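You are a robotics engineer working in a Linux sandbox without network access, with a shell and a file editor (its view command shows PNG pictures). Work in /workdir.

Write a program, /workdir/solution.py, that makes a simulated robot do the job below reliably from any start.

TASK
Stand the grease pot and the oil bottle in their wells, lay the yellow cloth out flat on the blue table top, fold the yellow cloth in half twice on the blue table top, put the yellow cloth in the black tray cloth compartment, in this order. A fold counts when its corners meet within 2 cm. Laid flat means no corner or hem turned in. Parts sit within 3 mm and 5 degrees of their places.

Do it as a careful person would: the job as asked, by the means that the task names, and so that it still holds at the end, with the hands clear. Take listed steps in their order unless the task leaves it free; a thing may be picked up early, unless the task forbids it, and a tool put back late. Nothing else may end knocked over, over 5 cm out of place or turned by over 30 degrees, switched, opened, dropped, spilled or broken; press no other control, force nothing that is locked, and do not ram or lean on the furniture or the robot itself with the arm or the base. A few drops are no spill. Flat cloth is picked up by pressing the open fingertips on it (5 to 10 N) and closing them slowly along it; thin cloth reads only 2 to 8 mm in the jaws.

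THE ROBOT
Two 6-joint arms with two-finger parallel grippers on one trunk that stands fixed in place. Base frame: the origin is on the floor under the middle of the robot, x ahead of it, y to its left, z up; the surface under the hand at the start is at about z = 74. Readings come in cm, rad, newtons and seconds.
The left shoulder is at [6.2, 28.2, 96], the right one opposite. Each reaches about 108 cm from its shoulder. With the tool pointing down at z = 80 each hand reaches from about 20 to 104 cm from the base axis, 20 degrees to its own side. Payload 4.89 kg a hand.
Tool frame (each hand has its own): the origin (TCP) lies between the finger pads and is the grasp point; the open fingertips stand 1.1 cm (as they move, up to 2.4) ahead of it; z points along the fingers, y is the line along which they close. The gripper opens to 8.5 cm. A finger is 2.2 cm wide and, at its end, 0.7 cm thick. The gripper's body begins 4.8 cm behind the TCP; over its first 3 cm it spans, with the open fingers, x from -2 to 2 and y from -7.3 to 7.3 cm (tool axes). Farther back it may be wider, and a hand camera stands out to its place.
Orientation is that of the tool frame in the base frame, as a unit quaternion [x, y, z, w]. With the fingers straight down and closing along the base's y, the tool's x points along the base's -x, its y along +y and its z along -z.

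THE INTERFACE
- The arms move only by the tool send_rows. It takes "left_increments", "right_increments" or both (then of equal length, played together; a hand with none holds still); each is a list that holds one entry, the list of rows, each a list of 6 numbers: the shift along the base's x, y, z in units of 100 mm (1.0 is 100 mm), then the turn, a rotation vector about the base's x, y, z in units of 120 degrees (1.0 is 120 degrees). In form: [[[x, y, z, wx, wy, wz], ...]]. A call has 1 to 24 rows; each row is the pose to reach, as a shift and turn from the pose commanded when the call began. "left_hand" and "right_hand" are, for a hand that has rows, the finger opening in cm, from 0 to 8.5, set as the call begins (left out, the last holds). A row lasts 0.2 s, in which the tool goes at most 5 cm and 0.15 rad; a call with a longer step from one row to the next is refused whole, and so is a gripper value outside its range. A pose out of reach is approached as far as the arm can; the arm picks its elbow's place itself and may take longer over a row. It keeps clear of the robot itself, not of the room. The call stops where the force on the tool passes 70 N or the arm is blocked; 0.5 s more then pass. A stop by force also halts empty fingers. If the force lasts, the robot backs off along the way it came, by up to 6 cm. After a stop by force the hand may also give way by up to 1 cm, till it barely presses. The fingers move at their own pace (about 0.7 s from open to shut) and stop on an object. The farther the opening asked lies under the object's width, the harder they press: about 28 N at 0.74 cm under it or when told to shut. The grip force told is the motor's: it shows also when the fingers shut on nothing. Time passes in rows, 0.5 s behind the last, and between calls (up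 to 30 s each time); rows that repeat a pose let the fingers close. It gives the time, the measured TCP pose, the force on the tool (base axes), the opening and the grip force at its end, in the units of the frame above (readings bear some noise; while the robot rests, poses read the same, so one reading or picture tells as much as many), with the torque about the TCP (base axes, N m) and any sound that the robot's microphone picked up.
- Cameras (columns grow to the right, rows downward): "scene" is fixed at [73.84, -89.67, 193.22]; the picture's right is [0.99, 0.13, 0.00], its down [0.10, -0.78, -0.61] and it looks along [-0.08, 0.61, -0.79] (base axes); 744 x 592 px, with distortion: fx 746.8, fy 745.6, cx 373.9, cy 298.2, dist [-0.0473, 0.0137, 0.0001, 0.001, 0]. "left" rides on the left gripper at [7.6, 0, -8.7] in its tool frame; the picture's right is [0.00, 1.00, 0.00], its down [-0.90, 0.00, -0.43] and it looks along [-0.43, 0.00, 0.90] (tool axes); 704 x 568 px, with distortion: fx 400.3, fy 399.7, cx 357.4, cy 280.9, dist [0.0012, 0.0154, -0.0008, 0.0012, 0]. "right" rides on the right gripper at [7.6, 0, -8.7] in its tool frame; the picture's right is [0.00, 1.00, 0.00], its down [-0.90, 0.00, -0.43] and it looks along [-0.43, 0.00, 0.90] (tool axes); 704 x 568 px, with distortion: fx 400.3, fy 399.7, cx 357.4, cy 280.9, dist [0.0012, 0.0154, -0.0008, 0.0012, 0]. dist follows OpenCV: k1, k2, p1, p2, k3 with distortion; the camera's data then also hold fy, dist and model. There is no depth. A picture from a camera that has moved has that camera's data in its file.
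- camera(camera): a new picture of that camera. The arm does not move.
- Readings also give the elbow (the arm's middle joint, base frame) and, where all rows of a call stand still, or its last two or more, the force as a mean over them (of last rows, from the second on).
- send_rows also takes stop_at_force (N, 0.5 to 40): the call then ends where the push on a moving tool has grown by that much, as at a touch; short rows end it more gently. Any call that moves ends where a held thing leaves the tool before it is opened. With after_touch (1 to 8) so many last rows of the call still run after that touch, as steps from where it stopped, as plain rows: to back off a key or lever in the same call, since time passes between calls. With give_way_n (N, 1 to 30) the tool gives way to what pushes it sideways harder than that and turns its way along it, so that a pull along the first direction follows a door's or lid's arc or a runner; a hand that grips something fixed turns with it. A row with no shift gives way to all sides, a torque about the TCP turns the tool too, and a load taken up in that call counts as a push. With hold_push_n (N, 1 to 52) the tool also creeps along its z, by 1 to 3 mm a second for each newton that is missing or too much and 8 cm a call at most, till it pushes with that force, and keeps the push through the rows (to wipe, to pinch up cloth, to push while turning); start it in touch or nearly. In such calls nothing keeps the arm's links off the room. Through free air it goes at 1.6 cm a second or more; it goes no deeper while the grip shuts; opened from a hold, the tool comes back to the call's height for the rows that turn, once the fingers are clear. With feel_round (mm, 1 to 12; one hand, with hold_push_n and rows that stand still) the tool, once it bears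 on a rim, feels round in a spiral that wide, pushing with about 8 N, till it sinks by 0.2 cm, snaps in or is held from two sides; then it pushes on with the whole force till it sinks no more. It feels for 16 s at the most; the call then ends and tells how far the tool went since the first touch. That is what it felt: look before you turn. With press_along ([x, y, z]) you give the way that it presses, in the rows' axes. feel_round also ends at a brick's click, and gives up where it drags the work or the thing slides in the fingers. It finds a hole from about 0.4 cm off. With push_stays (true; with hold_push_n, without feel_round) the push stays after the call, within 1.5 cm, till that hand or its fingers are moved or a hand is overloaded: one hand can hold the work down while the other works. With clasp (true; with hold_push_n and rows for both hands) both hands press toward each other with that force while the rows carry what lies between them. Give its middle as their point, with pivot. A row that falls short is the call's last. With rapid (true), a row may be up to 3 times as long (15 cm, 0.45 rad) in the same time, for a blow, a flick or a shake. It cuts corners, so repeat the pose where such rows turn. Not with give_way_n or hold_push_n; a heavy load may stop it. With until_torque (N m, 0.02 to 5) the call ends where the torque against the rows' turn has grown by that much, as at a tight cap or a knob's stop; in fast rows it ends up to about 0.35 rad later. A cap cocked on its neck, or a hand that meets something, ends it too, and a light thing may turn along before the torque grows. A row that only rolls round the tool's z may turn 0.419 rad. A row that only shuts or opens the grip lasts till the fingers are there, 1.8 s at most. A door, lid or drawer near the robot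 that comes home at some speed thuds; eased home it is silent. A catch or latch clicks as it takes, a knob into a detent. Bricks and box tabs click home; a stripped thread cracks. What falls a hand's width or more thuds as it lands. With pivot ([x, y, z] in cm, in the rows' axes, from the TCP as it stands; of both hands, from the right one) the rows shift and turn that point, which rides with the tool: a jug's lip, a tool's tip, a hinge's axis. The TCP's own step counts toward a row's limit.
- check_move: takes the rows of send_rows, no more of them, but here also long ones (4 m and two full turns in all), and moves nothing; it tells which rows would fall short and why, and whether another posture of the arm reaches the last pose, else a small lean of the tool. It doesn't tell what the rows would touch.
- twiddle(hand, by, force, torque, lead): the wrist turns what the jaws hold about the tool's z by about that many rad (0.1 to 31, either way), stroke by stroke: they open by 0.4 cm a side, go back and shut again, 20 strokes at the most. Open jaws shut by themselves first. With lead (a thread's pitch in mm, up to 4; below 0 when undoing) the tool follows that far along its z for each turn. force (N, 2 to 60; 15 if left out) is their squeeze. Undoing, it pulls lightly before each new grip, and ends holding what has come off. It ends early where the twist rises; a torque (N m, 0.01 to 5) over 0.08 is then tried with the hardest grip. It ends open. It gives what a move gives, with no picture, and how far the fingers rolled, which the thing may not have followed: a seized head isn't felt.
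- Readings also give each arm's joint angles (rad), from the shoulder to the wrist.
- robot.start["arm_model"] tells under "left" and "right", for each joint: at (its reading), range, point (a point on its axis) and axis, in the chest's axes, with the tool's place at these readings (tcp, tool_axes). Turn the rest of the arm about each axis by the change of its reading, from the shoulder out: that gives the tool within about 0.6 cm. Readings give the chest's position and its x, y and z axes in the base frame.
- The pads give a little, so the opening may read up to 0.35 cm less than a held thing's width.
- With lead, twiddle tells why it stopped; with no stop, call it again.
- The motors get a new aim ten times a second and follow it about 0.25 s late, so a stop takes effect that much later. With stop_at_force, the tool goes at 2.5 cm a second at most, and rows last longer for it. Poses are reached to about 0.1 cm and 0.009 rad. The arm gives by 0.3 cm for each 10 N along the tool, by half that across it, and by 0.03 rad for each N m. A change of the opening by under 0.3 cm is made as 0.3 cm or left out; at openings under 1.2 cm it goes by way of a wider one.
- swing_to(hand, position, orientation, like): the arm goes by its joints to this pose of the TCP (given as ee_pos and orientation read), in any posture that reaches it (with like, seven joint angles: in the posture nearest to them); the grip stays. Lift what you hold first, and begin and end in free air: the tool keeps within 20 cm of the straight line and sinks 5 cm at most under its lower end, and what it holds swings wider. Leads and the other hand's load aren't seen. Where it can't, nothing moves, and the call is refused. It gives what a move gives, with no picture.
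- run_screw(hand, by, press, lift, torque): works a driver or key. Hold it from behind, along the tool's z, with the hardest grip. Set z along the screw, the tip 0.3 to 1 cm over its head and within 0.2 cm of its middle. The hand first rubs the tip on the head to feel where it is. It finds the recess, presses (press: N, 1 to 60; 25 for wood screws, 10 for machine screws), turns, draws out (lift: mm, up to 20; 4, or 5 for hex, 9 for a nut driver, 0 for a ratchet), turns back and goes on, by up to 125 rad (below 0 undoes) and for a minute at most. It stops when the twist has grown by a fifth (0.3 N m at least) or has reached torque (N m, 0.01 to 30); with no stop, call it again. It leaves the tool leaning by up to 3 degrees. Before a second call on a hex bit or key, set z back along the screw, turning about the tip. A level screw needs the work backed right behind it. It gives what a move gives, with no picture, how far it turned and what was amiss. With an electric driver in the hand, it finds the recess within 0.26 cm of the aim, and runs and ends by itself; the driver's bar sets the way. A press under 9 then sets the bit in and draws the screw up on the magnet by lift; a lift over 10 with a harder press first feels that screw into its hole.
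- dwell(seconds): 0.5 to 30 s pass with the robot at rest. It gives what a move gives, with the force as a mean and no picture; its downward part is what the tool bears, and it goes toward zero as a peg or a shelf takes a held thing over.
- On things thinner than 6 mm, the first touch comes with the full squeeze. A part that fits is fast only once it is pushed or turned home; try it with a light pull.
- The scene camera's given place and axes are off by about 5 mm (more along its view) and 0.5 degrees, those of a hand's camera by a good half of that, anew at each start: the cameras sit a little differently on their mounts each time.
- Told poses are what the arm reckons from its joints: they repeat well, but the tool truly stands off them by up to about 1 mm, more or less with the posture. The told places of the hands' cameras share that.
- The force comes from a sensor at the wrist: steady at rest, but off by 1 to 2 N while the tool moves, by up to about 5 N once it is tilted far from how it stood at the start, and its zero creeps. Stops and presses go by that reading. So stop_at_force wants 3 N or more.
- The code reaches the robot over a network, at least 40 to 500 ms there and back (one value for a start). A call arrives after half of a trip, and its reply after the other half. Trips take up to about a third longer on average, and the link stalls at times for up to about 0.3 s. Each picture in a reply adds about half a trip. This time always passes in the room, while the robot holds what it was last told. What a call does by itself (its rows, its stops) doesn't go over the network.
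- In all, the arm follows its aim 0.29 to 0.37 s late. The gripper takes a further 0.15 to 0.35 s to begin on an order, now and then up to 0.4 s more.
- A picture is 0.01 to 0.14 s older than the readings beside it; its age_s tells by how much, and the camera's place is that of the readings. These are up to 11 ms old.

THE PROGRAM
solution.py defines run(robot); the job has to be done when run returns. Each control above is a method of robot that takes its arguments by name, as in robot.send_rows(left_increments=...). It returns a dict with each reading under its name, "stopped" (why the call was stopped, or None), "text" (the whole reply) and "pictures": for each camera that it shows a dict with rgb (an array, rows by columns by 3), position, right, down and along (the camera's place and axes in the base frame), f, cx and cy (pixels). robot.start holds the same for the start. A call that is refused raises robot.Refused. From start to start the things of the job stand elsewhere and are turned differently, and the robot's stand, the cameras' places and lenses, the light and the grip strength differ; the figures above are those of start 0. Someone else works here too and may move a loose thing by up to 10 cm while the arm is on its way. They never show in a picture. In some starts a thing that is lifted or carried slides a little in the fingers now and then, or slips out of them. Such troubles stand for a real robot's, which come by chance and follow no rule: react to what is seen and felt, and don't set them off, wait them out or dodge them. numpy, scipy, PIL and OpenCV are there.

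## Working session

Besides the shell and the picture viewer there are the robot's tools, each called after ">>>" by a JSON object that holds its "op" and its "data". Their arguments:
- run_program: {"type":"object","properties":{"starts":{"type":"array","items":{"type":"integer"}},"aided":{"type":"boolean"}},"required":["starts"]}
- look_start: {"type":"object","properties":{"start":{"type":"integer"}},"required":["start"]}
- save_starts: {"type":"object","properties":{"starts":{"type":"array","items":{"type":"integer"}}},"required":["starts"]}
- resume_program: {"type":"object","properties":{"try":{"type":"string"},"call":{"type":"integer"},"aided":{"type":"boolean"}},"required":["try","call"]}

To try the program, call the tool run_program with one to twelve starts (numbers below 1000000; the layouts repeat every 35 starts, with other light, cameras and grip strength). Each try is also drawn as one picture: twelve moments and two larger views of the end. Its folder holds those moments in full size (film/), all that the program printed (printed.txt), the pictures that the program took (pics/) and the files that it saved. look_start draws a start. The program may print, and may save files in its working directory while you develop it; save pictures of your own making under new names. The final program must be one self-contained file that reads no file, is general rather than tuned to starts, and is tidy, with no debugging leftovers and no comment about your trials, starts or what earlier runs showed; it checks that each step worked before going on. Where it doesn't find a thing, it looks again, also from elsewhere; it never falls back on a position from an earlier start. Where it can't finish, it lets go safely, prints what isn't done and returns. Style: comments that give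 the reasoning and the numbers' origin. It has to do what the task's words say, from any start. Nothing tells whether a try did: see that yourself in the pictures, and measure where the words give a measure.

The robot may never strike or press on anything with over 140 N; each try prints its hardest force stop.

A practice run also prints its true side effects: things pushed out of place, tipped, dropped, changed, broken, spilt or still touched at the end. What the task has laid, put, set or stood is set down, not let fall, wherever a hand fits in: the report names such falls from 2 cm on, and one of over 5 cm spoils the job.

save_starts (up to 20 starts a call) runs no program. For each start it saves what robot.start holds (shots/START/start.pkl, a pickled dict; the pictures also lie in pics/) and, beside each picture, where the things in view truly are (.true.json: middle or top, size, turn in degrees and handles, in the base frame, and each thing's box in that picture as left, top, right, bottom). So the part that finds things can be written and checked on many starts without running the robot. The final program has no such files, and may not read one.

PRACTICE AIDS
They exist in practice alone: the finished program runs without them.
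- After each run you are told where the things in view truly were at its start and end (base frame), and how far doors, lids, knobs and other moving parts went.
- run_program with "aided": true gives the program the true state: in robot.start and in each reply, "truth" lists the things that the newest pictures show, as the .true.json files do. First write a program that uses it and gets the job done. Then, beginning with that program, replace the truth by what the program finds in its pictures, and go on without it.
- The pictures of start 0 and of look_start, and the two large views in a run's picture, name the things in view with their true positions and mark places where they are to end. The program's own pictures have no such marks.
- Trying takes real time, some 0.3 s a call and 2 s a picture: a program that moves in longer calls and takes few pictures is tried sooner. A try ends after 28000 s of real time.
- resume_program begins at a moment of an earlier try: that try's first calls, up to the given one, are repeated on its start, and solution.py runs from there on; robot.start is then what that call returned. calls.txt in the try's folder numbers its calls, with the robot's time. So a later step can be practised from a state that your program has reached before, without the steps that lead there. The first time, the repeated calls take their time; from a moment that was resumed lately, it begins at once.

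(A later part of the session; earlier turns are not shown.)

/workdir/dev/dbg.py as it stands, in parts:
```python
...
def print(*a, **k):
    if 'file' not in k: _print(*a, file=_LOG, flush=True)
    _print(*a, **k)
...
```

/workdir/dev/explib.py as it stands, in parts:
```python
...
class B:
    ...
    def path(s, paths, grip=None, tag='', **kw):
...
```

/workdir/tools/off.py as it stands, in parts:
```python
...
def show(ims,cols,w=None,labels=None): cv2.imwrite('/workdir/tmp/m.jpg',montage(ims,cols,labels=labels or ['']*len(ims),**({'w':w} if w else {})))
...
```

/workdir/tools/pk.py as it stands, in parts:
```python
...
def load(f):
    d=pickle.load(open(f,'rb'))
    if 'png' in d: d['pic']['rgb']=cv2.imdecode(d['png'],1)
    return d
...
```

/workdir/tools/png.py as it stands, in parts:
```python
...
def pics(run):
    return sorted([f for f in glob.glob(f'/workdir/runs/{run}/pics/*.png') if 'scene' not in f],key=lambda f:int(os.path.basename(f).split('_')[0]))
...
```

>>> {"op": "run_program", "data": {"starts": [912,913,914,915,916,917,918,919,920,921]}}

```text
start 912: the program ran to its end; ended at 685 s after 336 calls; force stops 0; side effects: none; picture: runs/077_start912/film.png
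truly, at the start (base frame, cm): grease pot middle [66.8, 8.3, 76.7], turned 87.0 degrees; oil bottle middle [67.5, 16.1, 78.2], turned 106.0 degrees; yellow cloth middle [50.1, -7.8, 75.9], its own corners [[59.5, -8.3, 74.1], [49.8, -6.9, 74.1], [48.3, 2.7, 75.3], [47.6, -21.0, 74.1]], 27% lying open; blue table top top [54.8, -1.3, 74.0], turned 90.0 degrees; black tray cloth compartment top [42.0, 22.2, 74.4], turned 90.0 degrees; red tape gun middle [40.2, 54.4, 76.9], turned 10.0 degrees; black tray middle [38.8, 22.2, 75.5], turned -90.0 degrees; thumb nut middle [64.0, -48.5, 76.3], turned -90.0 degrees; copper choke middle [56.5, -48.5, 75.8], turned -90.0 degrees; label feeder middle [61.9, 72.0, 77.7], turned -90.0 degrees; copper choke middle [49.5, -48.5, 75.8], turned -90.0 degrees
truly, at the end (base frame, cm): grease pot middle [27.8, 24.1, 77.1], turned 96.0 degrees; oil bottle middle [27.8, 18.3, 78.6], turned 110.0 degrees; yellow cloth middle [42.1, 22.7, 74.8], its own corners [[34.5, 14.9, 74.5], [39.5, 25.3, 74.9], [34.6, 14.7, 75.3], [34.4, 14.9, 74.7]], 26% lying open; blue table top top [54.8, -1.3, 74.0], turned 90.0 degrees; black tray cloth compartment top [42.1, 22.4, 74.4], turned 90.0 degrees; red tape gun middle [40.2, 54.4, 76.9], turned 10.0 degrees; copper choke middle [49.5, -48.5, 75.8], turned -90.0 degrees; brush clip middle [49.5, -54.7, 75.5], turned -90.0 degrees; motor bearing middle [49.5, -61.0, 75.3], turned -90.0 degrees; motor bearing middle [49.5, -67.0, 75.3], turned -90.0 degrees; copper choke middle [56.5, -48.5, 75.8], turned -90.0 degrees; motor brush middle [56.5, -54.7, 75.7], turned -90.0 degrees
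The job is done.

start 913: the program ran to its end; ended at 842 s after 488 calls; force stops 0; side effects: none; picture: runs/077_start913/film.png
truly, at the start (base frame, cm): grease pot middle [82.9, 14.2, 76.7], turned 87.0 degrees; oil bottle middle [78.2, 3.1, 78.2], turned -61.0 degrees; yellow cloth middle [59.3, -8.5, 76.2], its own corners [[68.5, -11.3, 74.5], [59.0, -7.9, 74.1], [52.9, 1.4, 76.3], [59.2, -20.3, 74.1]], 27% lying open; blue table top top [69.8, -11.3, 74.0], turned 90.0 degrees; black tray cloth compartment top [57.0, 12.2, 74.4], turned 90.0 degrees; black tray middle [53.8, 12.2, 75.5], turned -90.0 degrees; red tape gun middle [55.2, 44.4, 76.9], turned 10.0 degrees; copper choke middle [64.5, -58.5, 75.8], turned -90.0 degrees
truly, at the end (base frame, cm): grease pot middle [41.9, 14.6, 77.1], turned 92.0 degrees; oil bottle middle [41.8, 8.9, 78.6], turned -64.0 degrees; yellow cloth middle [56.1, 12.3, 74.8], its own corners [[48.5, 4.9, 75.3], [48.6, 5.0, 75.0], [48.5, 5.4, 75.5], [48.2, 5.4, 75.4]], 26% lying open; blue table top top [69.8, -11.3, 74.0], turned 90.0 degrees; black tray cloth compartment top [56.2, 12.6, 74.4], turned 89.0 degrees; brown carton right bottom flap middle [43.3, 65.0, 74.5], turned to -0.0 degrees (shut 90.0, open 0.0); brown carton back bottom flap middle [42.9, 68.0, 75.1], turned to 0.0 degrees (shut 90.0, open 0.0); red tape gun middle [55.2, 44.4, 76.9], turned 10.0 degrees
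truly, parts that move: brown carton right bottom flap turns from 90 (shut) to 0 (open) degrees: -0 at the start, -0 to -0 on the way, -0 at the end; brown carton back bottom flap turns from 90 (shut) to 0 (open) degrees: 0 at the start, 0 to 0 on the way, 0 at the end; brown carton right top flap turns from 90 (shut) to 0 (open) degrees: -0 at the start, -0 to -0 on the way, -0 at the end; brown carton right wall turns from 90 (shut) to 0 (open) degrees: 2 at the start, 2 to 2 on the way, 2 at the end
The job is done.

start 914: the program ran to its end; ended at 681 s after 370 calls; force stops 0; side effects: none; picture: runs/077_start914/film.png
truly, at the start (base frame, cm): grease pot middle [59.0, 25.8, 76.7], turned -156.0 degrees; oil bottle middle [63.6, 17.4, 78.2], turned -92.0 degrees; yellow cloth middle [51.9, -3.8, 76.0], its own corners [[62.3, -6.4, 74.1], [51.1, -2.3, 74.1], [50.5, 7.0, 78.1], [47.9, -15.6, 74.1]], 25% lying open; blue table top top [54.8, -1.3, 74.0], turned 90.0 degrees; black tray cloth compartment top [42.0, 22.2, 74.4], turned 90.0 degrees; black tray middle [38.8, 22.2, 75.5], turned -90.0 degrees; red tape gun middle [40.2, 54.4, 76.9], turned 10.0 degrees
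truly, at the end (base frame, cm): grease pot middle [27.0, 24.0, 77.1], turned 148.0 degrees; oil bottle middle [27.0, 18.2, 78.6], turned -93.0 degrees; yellow cloth middle [41.3, 22.1, 74.9], its own corners [[33.7, 14.8, 75.0], [33.8, 15.0, 74.8], [34.7, 14.2, 75.0], [34.4, 14.4, 75.0]], 26% lying open; blue table top top [54.8, -1.3, 74.0], turned 90.0 degrees; black tray cloth compartment top [41.4, 22.4, 74.4], turned 91.0 degrees; red tape gun middle [40.2, 54.4, 76.9], turned 10.0 degrees; brush clip middle [49.5, -54.7, 75.5], turned -90.0 degrees; copper choke middle [49.5, -48.5, 75.8], turned -90.0 degrees; motor bearing middle [49.5, -61.0, 75.3], turned -90.0 degrees; motor bearing middle [49.5, -67.0, 75.3], turned -90.0 degrees; copper choke middle [56.5, -48.5, 75.8], turned -90.0 degrees; motor brush middle [56.5, -54.7, 75.7], turned -90.0 degrees
The job is done.

start 915: the program ran to its end; ended at 2465 s after 1425 calls; force stops 0; side effects: none; picture: runs/077_start915/film.png
truly, at the start (base frame, cm): grease pot middle [95.0, 15.4, 76.7], turned 84.0 degrees; oil bottle middle [85.5, 17.2, 78.2], turned 25.0 degrees; yellow cloth middle [66.2, -10.6, 76.1], its own corners [[75.9, -11.7, 74.6], [66.2, -9.1, 74.1], [66.3, -3.9, 75.5], [64.5, -23.3, 74.1]], 26% lying open; blue table top top [74.8, -11.3, 74.0], turned 90.0 degrees; black tray cloth compartment top [62.0, 12.2, 74.4], turned 90.0 degrees; copper choke middle [69.5, -58.5, 75.8], turned -90.0 degrees; copper choke middle [76.5, -58.5, 75.8], turned -90.0 degrees; black tray middle [58.8, 12.2, 75.5], turned -90.0 degrees; thumb nut middle [84.0, -58.5, 76.3], turned -90.0 degrees; brush clip middle [69.5, -64.7, 75.5], turned -90.0 degrees; motor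 brush middle [76.5, -64.7, 75.7], turned -90.0 degrees; red tape gun middle [60.2, 44.4, 76.9], turned 10.0 degrees; thumb nut middle [84.0, -64.5, 76.3], turned -90.0 degrees; motor parts board middle [77.0, -68.0, 75.3], turned -90.0 degrees; motor bearing middle [69.5, -71.0, 75.3], turned -90.0 degrees; motor brush middle [76.5, -70.5, 75.7], turned -90.0 degrees
truly, at the end (base frame, cm): grease pot middle [47.6, 14.2, 77.1], turned 34.0 degrees; oil bottle middle [47.6, 8.3, 78.6], turned 22.0 degrees; yellow cloth middle [52.9, -27.3, 74.7], its own corners [[45.9, -37.2, 74.7], [46.9, -37.6, 74.3], [42.9, -20.2, 74.1], [52.5, -29.6, 74.9]], 31% lying open; blue table top top [74.8, -11.3, 74.0], turned 90.0 degrees; black tray cloth compartment top [62.0, 12.3, 74.4], turned 90.0 degrees
truly, parts that move: brown carton right bottom flap turns from 90 (shut) to 0 (open) degrees: -0 at the start, -0 to -0 on the way, -0 at the end; brown carton back bottom flap turns from 90 (shut) to 0 (open) degrees: 0 at the start, 0 to 0 on the way, 0 at the end
Attempt 1 at the cloth has failed: the corners of the second fold do not meet.
Attempt 2 at the cloth has failed: the cloth does not come to lie folded in its compartment.
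Attempt 3 at the cloth has failed: the corners of the second fold do not meet.
Not done: fold the cloth twice; put the cloth in its compartment.

start 916: the program ran to its end; ended at 838 s after 473 calls; force stops 0; side effects: none; picture: runs/077_start916/film.png
truly, at the start (base frame, cm): grease pot middle [68.5, 34.6, 76.7], turned -163.0 degrees; oil bottle middle [62.9, 15.2, 78.2], turned -131.0 degrees; yellow cloth middle [54.5, -0.6, 76.3], its own corners [[62.7, -4.2, 74.4], [55.3, 0.9, 74.1], [57.4, 8.7, 75.5], [47.2, -11.5, 74.1]], 24% lying open; blue table top top [59.8, 3.7, 74.0], turned 90.0 degrees; black tray middle [43.8, 27.2, 75.5], turned -90.0 degrees; red tape gun middle [45.2, 59.4, 76.9], turned 10.0 degrees; copper choke middle [54.5, -43.5, 75.8], turned -90.0 degrees; copper choke middle [61.5, -43.5, 75.8], turned -90.0 degrees; thumb nut middle [69.0, -43.5, 76.3], turned -90.0 degrees
truly, at the end (base frame, cm): grease pot middle [31.3, 29.0, 77.1], turned -147.0 degrees; oil bottle middle [31.3, 23.1, 78.6], turned -180.0 degrees; yellow cloth middle [45.3, 27.3, 74.9], its own corners [[37.8, 20.1, 74.5], [38.0, 19.7, 75.5], [38.0, 19.5, 74.8], [37.9, 20.2, 74.7]], 25% lying open; blue table top top [59.8, 3.7, 74.0], turned 90.0 degrees; black tray cloth compartment top [45.6, 27.3, 74.4], turned 90.0 degrees; red tape gun middle [45.2, 59.4, 76.9], turned 10.0 degrees; brush clip middle [54.5, -49.7, 75.5], turned -90.0 degrees; motor bearing middle [54.5, -56.0, 75.3], turned -90.0 degrees; copper choke middle [54.5, -43.5, 75.8], turned -90.0 degrees; motor bearing middle [54.5, -62.0, 75.3], turned -90.0 degrees
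truly, parts that move: brown carton right wall turns from 90 (shut) to 0 (open) degrees: 2 at the start, 2 to 2 on the way, 2 at the end
The job is done.

start 917: the program ran to its end; ended at 2472 s after 1415 calls; force stops 0; side effects: none; picture: runs/077_start917/film.png
truly, at the start (base frame, cm): grease pot middle [89.0, 2.1, 76.7], turned 73.0 degrees; oil bottle middle [99.8, 23.8, 78.2], turned 102.0 degrees; yellow cloth middle [76.1, -11.9, 76.3], its own corners [[83.4, -16.6, 74.7], [75.8, -11.0, 74.1], [79.2, -4.3, 76.3], [69.4, -22.9, 74.1]], 25% lying open; blue table top top [79.8, -6.3, 74.0], turned 90.0 degrees; black tray cloth compartment top [67.0, 17.2, 74.4], turned 90.0 degrees; black tray middle [63.8, 17.2, 75.5], turned -90.0 degrees; copper choke middle [74.5, -53.5, 75.8], turned -90.0 degrees; copper choke middle [81.5, -53.5, 75.8], turned -90.0 degrees; red tape gun middle [65.2, 49.4, 76.9], turned 10.0 degrees; thumb nut middle [89.0, -53.5, 76.3], turned -90.0 degrees
truly, at the end (base frame, cm): grease pot middle [44.7, 17.1, 77.1], turned 129.0 degrees; oil bottle middle [45.0, 11.4, 78.6], turned 53.0 degrees; yellow cloth middle [59.0, -22.4, 74.1], its own corners [[43.2, -6.7, 74.5], [74.1, -6.4, 74.1], [74.8, -38.1, 74.2], [43.6, -37.5, 74.0]], 98% lying open; blue table top top [79.8, -6.3, 74.0], turned 90.0 degrees; black tray cloth compartment top [59.1, 16.2, 74.4], turned 93.0 degrees
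Attempt 1 at the cloth has failed: the cloth does not come to lie folded in its compartment.
Attempt 2 at the cloth has failed: the corners of the first fold do not meet.
Attempt 3 at the cloth has failed: the cloth does not come to lie flat.
Not done: lay the cloth out flat; fold the cloth twice; put the cloth in its compartment.

start 918: the program ran to its end; ended at 454 s after 263 calls; force stops 0; side effects: none; picture: runs/077_start918/film.png
truly, at the start (base frame, cm): grease pot middle [80.8, 28.7, 76.7], turned -154.0 degrees; oil bottle middle [78.1, 16.1, 78.2], turned 113.0 degrees; yellow cloth middle [65.0, -6.3, 76.1], its own corners [[70.3, -15.7, 75.8], [66.1, -4.8, 74.1], [67.4, 5.9, 74.5], [52.6, -9.9, 74.1]], 25% lying open; blue table top top [64.8, -1.3, 74.0], turned 90.0 degrees; black tray cloth compartment top [52.0, 22.2, 74.4], turned 90.0 degrees; black tray middle [48.8, 22.2, 75.5], turned -90.0 degrees; red tape gun middle [50.2, 54.4, 76.9], turned 10.0 degrees; copper choke middle [59.5, -48.5, 75.8], turned -90.0 degrees; copper choke middle [66.5, -48.5, 75.8], turned -90.0 degrees
truly, at the end (base frame, cm): grease pot middle [37.6, 23.6, 77.1], turned -146.0 degrees; oil bottle middle [37.7, 17.8, 78.6], turned 104.0 degrees; yellow cloth middle [51.8, 22.3, 74.8], its own corners [[44.5, 15.1, 74.8], [44.8, 14.7, 75.3], [44.2, 15.2, 75.4], [44.5, 14.9, 74.5]], 25% lying open; blue table top top [64.8, -1.3, 74.0], turned 90.0 degrees; black tray cloth compartment top [52.0, 22.0, 74.4], turned 91.0 degrees; red tape gun middle [50.2, 54.4, 76.9], turned 10.0 degrees
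The job is done.

start 919: the program ran to its end; ended at 627 s after 362 calls; force stops 0; side effects: none; picture: runs/077_start919/film.png
truly, at the start (base frame, cm): grease pot middle [63.0, 23.2, 76.7], turned -103.0 degrees; oil bottle middle [65.4, 6.5, 78.2], turned 175.0 degrees; yellow cloth middle [50.4, -10.6, 76.3], its own corners [[59.9, -11.0, 74.3], [49.7, -8.9, 74.1], [50.2, -1.5, 74.1], [52.5, -22.1, 74.1]], 22% lying open; blue table top top [54.8, -1.3, 74.0], turned 90.0 degrees; black tray cloth compartment top [42.0, 22.2, 74.4], turned 90.0 degrees; black tray middle [38.8, 22.2, 75.5], turned -90.0 degrees; red tape gun middle [40.2, 54.4, 76.9], turned 10.0 degrees
truly, at the end (base frame, cm): grease pot middle [27.7, 24.1, 77.1], turned -102.0 degrees; oil bottle middle [27.9, 18.2, 78.6], turned 171.0 degrees; yellow cloth middle [42.0, 22.0, 74.8], its own corners [[34.8, 14.5, 74.7], [35.0, 14.5, 75.0], [34.8, 14.4, 75.2], [35.2, 14.5, 75.4]], 25% lying open; blue table top top [54.8, -1.3, 74.0], turned 90.0 degrees; black tray cloth compartment top [42.2, 22.4, 74.4], turned 91.0 degrees; red tape gun middle [40.2, 54.4, 76.9], turned 10.0 degrees; brush clip middle [49.5, -54.7, 75.5], turned -90.0 degrees; copper choke middle [49.5, -48.5, 75.8], turned -90.0 degrees; motor bearing middle [49.5, -61.0, 75.3], turned -90.0 degrees; motor bearing middle [49.5, -67.0, 75.3], turned -90.0 degrees; copper choke middle [56.5, -48.5, 75.8], turned -90.0 degrees; motor brush middle [56.5, -54.7, 75.7], turned -90.0 degrees
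truly, parts that move: brown carton right wall turns from 90 (shut) to 0 (open) degrees: 2 at the start, 2 to 2 on the way, 2 at the end
The job is done.

start 920: the program ran to its end; ended at 1399 s after 790 calls; force stops 0; side effects: none; picture: runs/077_start920/film.png
truly, at the start (base frame, cm): grease pot middle [66.4, -3.7, 76.7], turned 57.0 degrees; oil bottle middle [73.3, 15.4, 78.2], turned -170.0 degrees; yellow cloth middle [47.8, -12.5, 76.0], its own corners [[57.4, -13.3, 74.1], [47.0, -11.2, 74.1], [47.1, -6.6, 75.3], [45.8, -24.9, 74.1]], 25% lying open; blue table top top [54.8, -6.3, 74.0], turned 90.0 degrees; black tray cloth compartment top [42.0, 17.2, 74.4], turned 90.0 degrees; black tray middle [38.8, 17.2, 75.5], turned -90.0 degrees; thumb nut middle [64.0, -53.5, 76.3], turned -90.0 degrees; copper choke middle [56.5, -53.5, 75.8], turned -90.0 degrees; copper choke middle [49.5, -53.5, 75.8], turned -90.0 degrees; red tape gun middle [40.2, 49.4, 76.9], turned 10.0 degrees; brush clip middle [49.5, -59.7, 75.5], turned -90.0 degrees
truly, at the end (base frame, cm): grease pot middle [27.6, 18.8, 77.1], turned 58.0 degrees; oil bottle middle [27.7, 13.0, 78.6], turned -172.0 degrees; yellow cloth middle [41.9, 17.0, 75.0], its own corners [[34.4, 9.6, 75.3], [35.4, 9.3, 74.8], [34.4, 9.7, 75.8], [34.5, 9.1, 75.5]], 26% lying open; blue table top top [54.8, -6.3, 74.0], turned 90.0 degrees; black tray cloth compartment top [42.0, 17.3, 74.4], turned 91.0 degrees; red tape gun middle [40.2, 49.4, 76.9], turned 10.0 degrees; copper choke middle [49.5, -53.5, 75.8], turned -90.0 degrees; brush clip middle [49.5, -59.7, 75.5], turned -90.0 degrees; order label middle [59.3, 67.0, 81.5], turned -90.0 degrees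; motor bearing middle [49.5, -66.0, 75.3], turned -90.0 degrees; copper choke middle [56.5, -53.5, 75.8], turned -90.0 degrees; motor brush middle [56.5, -59.7, 75.7], turned -90.0 degrees; brown carton right top flap middle [45.3, 70.0, 74.5], turned to -0.0 degrees (shut 90.0, open 0.0)
truly, parts that move: brown carton right wall turns from 90 (shut) to 0 (open) degrees: 2 at the start, 2 to 2 on the way, 2 at the end; brown carton right bottom flap turns from 90 (shut) to 0 (open) degrees: -0 at the start, -0 to -0 on the way, -0 at the end; brown carton back wall turns from 90 (shut) to 0 (open) degrees: 178 at the start, 178 to 178 on the way, 178 at the end; brown carton right top flap turns from 90 (shut) to 0 (open) degrees: -0 at the start, -0 to -0 on the way, -0 at the end
The job is done.

start 921: the program ran to its end; ended at 516 s after 281 calls; force stops 0; side effects: none; picture: runs/077_start921/film.png
truly, at the start (base frame, cm): grease pot middle [67.3, 18.1, 76.7], turned 108.0 degrees; oil bottle middle [72.5, 3.3, 78.2], turned 86.0 degrees; yellow cloth middle [48.1, -2.5, 76.3], its own corners [[56.7, -6.7, 74.3], [48.3, -1.7, 74.1], [49.0, 3.0, 75.7], [45.9, -14.2, 74.1]], 24% lying open; blue table top top [59.8, -6.3, 74.0], turned 90.0 degrees; black tray cloth compartment top [47.0, 17.2, 74.4], turned 90.0 degrees; black tray middle [43.8, 17.2, 75.5], turned -90.0 degrees; red tape gun middle [45.2, 49.4, 76.9], turned 10.0 degrees; thumb nut middle [69.0, -53.5, 76.3], turned -90.0 degrees; copper choke middle [61.5, -53.5, 75.8], turned -90.0 degrees; copper choke middle [54.5, -53.5, 75.8], turned -90.0 degrees
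truly, at the end (base frame, cm): grease pot middle [32.6, 19.0, 77.1], turned 112.0 degrees; oil bottle middle [32.7, 13.2, 78.6], turned 90.0 degrees; yellow cloth middle [47.0, 16.9, 74.9], its own corners [[39.0, 9.8, 75.6], [40.2, 9.5, 75.1], [40.5, 9.6, 74.9], [40.1, 9.8, 76.0]], 26% lying open; blue table top top [59.8, -6.3, 74.0], turned 90.0 degrees; black tray cloth compartment top [47.0, 17.2, 74.4], turned 90.0 degrees; red tape gun middle [45.2, 49.4, 76.9], turned 10.0 degrees; copper choke middle [54.5, -53.5, 75.8], turned -90.0 degrees; brush clip middle [54.5, -59.7, 75.5], turned -90.0 degrees
truly, parts that move: brown carton right bottom flap turns from 90 (shut) to 0 (open) degrees: -0 at the start, -0 to -0 on the way, -0 at the end; brown carton right wall turns from 90 (shut) to 0 (open) degrees: 2 at the start, 2 to 2 on the way, 2 at the end; brown carton back bottom flap turns from 90 (shut) to 0 (open) degrees: 0 at the start, 0 to 0 on the way, 0 at the end
The job is done.
```

```bash
cd /workdir; ls; cat build.sh; grep -n "PATIENCE" dev/*.py | grep -v solution_ | head; wc -l solution.py; cat tmp/v3.py; cat tools/png.py
```

```text
build.sh
dev
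pics
runs
shots
solution.py
start0
tmp
tools
#!/bin/bash
# build.sh MAIN : development build;  build.sh final : the program itself
cd /workdir
if [ "$1" = final ]; then
  cat dev/0_head.py dev/a_core.py dev/b_vision.py dev/c_bench.py dev/d_parts.py dev/e_cloth.py dev/f_fold.py dev/z_main.py | grep -v '# DEV$' > solution.py
else
  cat dev/0_head.py dev/a_core.py dev/b_vision.py dev/c_bench.py dev/d_parts.py dev/e_cloth.py dev/f_fold.py dev/z_main.py dev/dbg.py "$@" > solution.py
fi
python3 tools/names.py; python3 -c "compile(open('/workdir/solution.py').read(),'s','exec')"
dev/a_core.py:175:PATIENCE = 2400  # seconds on the robot's clock, after which the cloth is not laid out again
dev/a_core.py:197:        return self.readings["time_s"] > PATIENCE
1977 solution.py
exec(open('/workdir/tools/png.py').read())
ims=[];lab=[]
for st in (901,902,904,905,907,908,911):
    P=pics(f'073_start{st}'); H=[round(json.load(open(f[:-4]+'.json'))['position'][2]-74) for f in P]
    for i in range(1,len(P)-1):
        if H[i]==46 and 38 in H[max(i-3,0):i] and i>30:
            j=max(k for k in range(i) if H[k]==38); s=pshot(P[j])
            print(st,os.path.basename(P[j]),H[max(i-16,0):i+1])
            v=TopView(s,aim(s)+[2,0],44,74.3,10); ims.append(img(v)); lab.append(f'{st} '+os.path.basename(P[j])[:-4]+' %.0f %.0f'%tuple(aim(s)+[2,0]))
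show(ims,4,w=440,labels=lab)
exec(open('/workdir/tools/off.py').read())
import json
def pshot(f):
    d=json.load(open(f[:-4]+'.json')); d['rgb']=cv2.imread(f)[:,:,::-1].copy()
    s=Shot.__new__(Shot); s.rgb=d['rgb']; s.told_axes=np.array([d['right'],d['down'],d['along']],float); s.told_place=np.array(d['position'],float)
    s.lens=np.array([[d['f'],0,d['cx']],[0,d['fy'],d['cy']],[0,0,1]]); s.distortion=np.array(d['dist'],float); s.remount(np.zeros(6)); s.free=np.ones(s.rgb.shape[:2],np.uint8); s.file=f
    return s
def pics(run):
    return sorted([f for f in glob.glob(f'/workdir/runs/{run}/pics/*.png') if 'scene' not in f],key=lambda f:int(os.path.basename(f).split('_')[0]))
def aim(s):
    return s.on_level(s.pixels(s.place+10*(s.axes.T@unit([0,-0.235,1]))),74.5)[0]
```

```bash
cd /workdir; ls tries 2>/dev/null | tail -15; d=$(ls -d */077_start912 2>/dev/null); echo $d; cat $d/printed.txt; ls $d/pics | tail -60
```

```text
runs/077_start912
The job is done.
238_right.json
238_right.png
240_right.json
240_right.png
243_right.json
243_right.png
245_right.json
245_right.png
247_left.json
247_left.png
248_right.json
248_right.png
258_left.json
258_left.png
259_right.json
259_right.png
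264_right.json
264_right.png
297_right.json
297_right.png
299_left.json
299_left.png
301_right.json
301_right.png
303_right.json
303_right.png
314_right.json
314_right.png
319_right.json
319_right.png
335_right.json
335_right.png
337_right.json
337_right.png
339_left.json
339_left.png
341_left.json
341_left.png
343_right.json
343_right.png
346_right.json
346_right.png
347_left.json
347_left.png
367_left.json
367_left.png
369_left.json
369_left.png
371_left.json
371_left.png
373_left.json
373_left.png
375_left.json
375_left.png
378_left.json
378_left.png
380_left.json
380_left.png
382_left.json
382_left.png
```

```bash
cd /workdir; cat > tmp/v9.py <<'E'
exec(open('/workdir/tools/png.py').read())
import sys
st=sys.argv[1]
P=pics(f'077_start{st}'); H=[round(json.load(open(f[:-4]+'.json'))['position'][2]-74) for f in P]
print([(os.path.basename(f)[:-4],h) for f,h in zip(P,H)])
ims=[];lab=[]
for f,h in zip(P,H):
    n=int(os.path.basename(f).split('_')[0])
    if n>=int(sys.argv[2]) and n<=int(sys.argv[3]):
        ims.append(cv2.imread(f)[:,:,::-1].copy()); lab.append(os.path.basename(f)[:-4]+' h%d'%h)
show(ims,5,w=380,labels=lab)
E
python3 tmp/v9.py 912 225 400; cat dev/z_main.py
```

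```text
[('000_left', 35), ('000_right', 42), ('002_left', 62), ('003_right', 62), ('006_left', 34), ('008_left', 46), ('011_left', 30), ('013_left', 42), ('016_left', 32), ('019_right', 34), ('021_right', 46), ('024_right', 30), ('026_right', 42), ('029_right', 32), ('033_left', 52), ('036_right', 30), ('038_right', 24), ('042_right', 18), ('056_right', 30), ('059_left', 52), ('061_left', 52), ('064_right', 30), ('066_right', 24), ('070_right', 21), ('083_right', 30), ('086_right', 46), ('088_left', 21), ('089_right', 21), ('109_right', 46), ('112_right', 22), ('114_right', 22), ('127_left', 22), ('129_left', 22), ('131_left', 22), ('134_left', 22), ('149_right', 22), ('151_right', 22), ('153_right', 46), ('155_right', 22), ('157_right', 22), ('160_left', 22), ('162_left', 22), ('164_right', 46), ('166_left', 21), ('167_right', 21), ('184_right', 46), ('186_right', 22), ('188_right', 22), ('206_left', 22), ('208_left', 22), ('210_left', 22), ('212_left', 22), ('214_right', 22), ('216_right', 22), ('234_right', 46), ('236_right', 22), ('238_right', 22), ('240_right', 22), ('243_right', 22), ('245_right', 46), ('247_left', 21), ('248_right', 21), ('258_left', 16), ('259_right', 16), ('264_right', 38), ('297_right', 38), ('299_left', 20), ('301_right', 20), ('303_right', 21), ('314_right', 14), ('319_right', 38), ('335_right', 38), ('337_right', 20), ('339_left', 30), ('341_left', 30), ('343_right', 38), ('346_right', 16), ('347_left', 19), ('367_left', 30), ('369_left', 42), ('371_left', 38), ('373_left', 20), ('375_left', 30), ('378_left', 42), ('380_left', 30), ('382_left', 42)]


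# ---------------------------------------------------------------------------
# The job
# ---------------------------------------------------------------------------

CLOTH_STEPS = ("lay the cloth out flat", "fold the cloth twice", "put the cloth in its compartment")
LEEWAYS = (0, 0, 0, 0.1, 0.2, 0.3, 0.4, 0.4)  # on the corners' limits, one for each attempt; the last is the task's 2 cm


def hands_off(bench):
    """Sets down whatever is held, lets go, and takes the hands away."""
    body = bench.body
    loaded = [hand for hand in holding(body) if body.squeeze(hand) > 5]
    if loaded:
        body.move({hand: raised(body.at(hand), TABLE_Z + 1 - body.at(hand)[2]) for hand in loaded}, speed=0.5, stop_at_force=4)
    body.set_jaws({hand: body.gap(hand) + 1.5 for hand in HANDS})
    bench.travel(PARK)


def see_to_cloth(bench, undone):
    """Lays the cloth out, folds it and puts it away. What has gone wrong on the way is mended by starting over."""
    for attempt, leeway in enumerate(LEEWAYS):
        undone[:] = CLOTH_STEPS
        try:
            cloth = lay_flat(bench, anew=attempt > 0)
            log('FLAT DONE'); order_of(cloth)  # DEV
            undone.pop(0)
            for halving in (FIRST, SECOND):
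                cloth = fold_in_half(bench, cloth, halving, leeway)
            undone.pop(0)
            put_away(bench, cloth, leeway)
            undone.pop(0)
            return
        except Trouble as trouble:
            print(f"Attempt {attempt + 1} at the cloth has failed: {trouble}.")
            hands_off(bench)
            if bench.body.late():
                return


def run(robot):
    bench, parts_undone, cloth_undone = Bench(Body(robot)), list(PARTS), list(CLOTH_STEPS)
    DEV['bench'] = bench  # DEV
    try:
        bench.calibrate()
        for part in PARTS:
            stand_in_well(bench, part)
            parts_undone.remove(part)
        log('PARTS DONE')  # DEV
        see_to_cloth(bench, cloth_undone)
        hand = bench.nearer(bench.tray.origin)
        parts_undone = [part for part in PARTS if not any(in_well(bench, hand, part, yaw) for yaw in (0, -1.3, 1.3))]
        for part in list(parts_undone):
            stand_in_well(bench, part)
            parts_undone.remove(part)
    except (Trouble, robot.Refused) as trouble:
        print(f"Stopped: {trouble}.")
    try:
        hands_off(bench)
    except (Trouble, robot.Refused) as trouble:
        print(f"The hands could not be parked: {trouble}.")
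    undone = [f"stand the {part.name} in its well" for part in parts_undone] + cloth_undone
    print("Not done: " + "; ".join(undone) + "." if undone else "The job is done.")
```

View /workdir/tmp/m.jpg

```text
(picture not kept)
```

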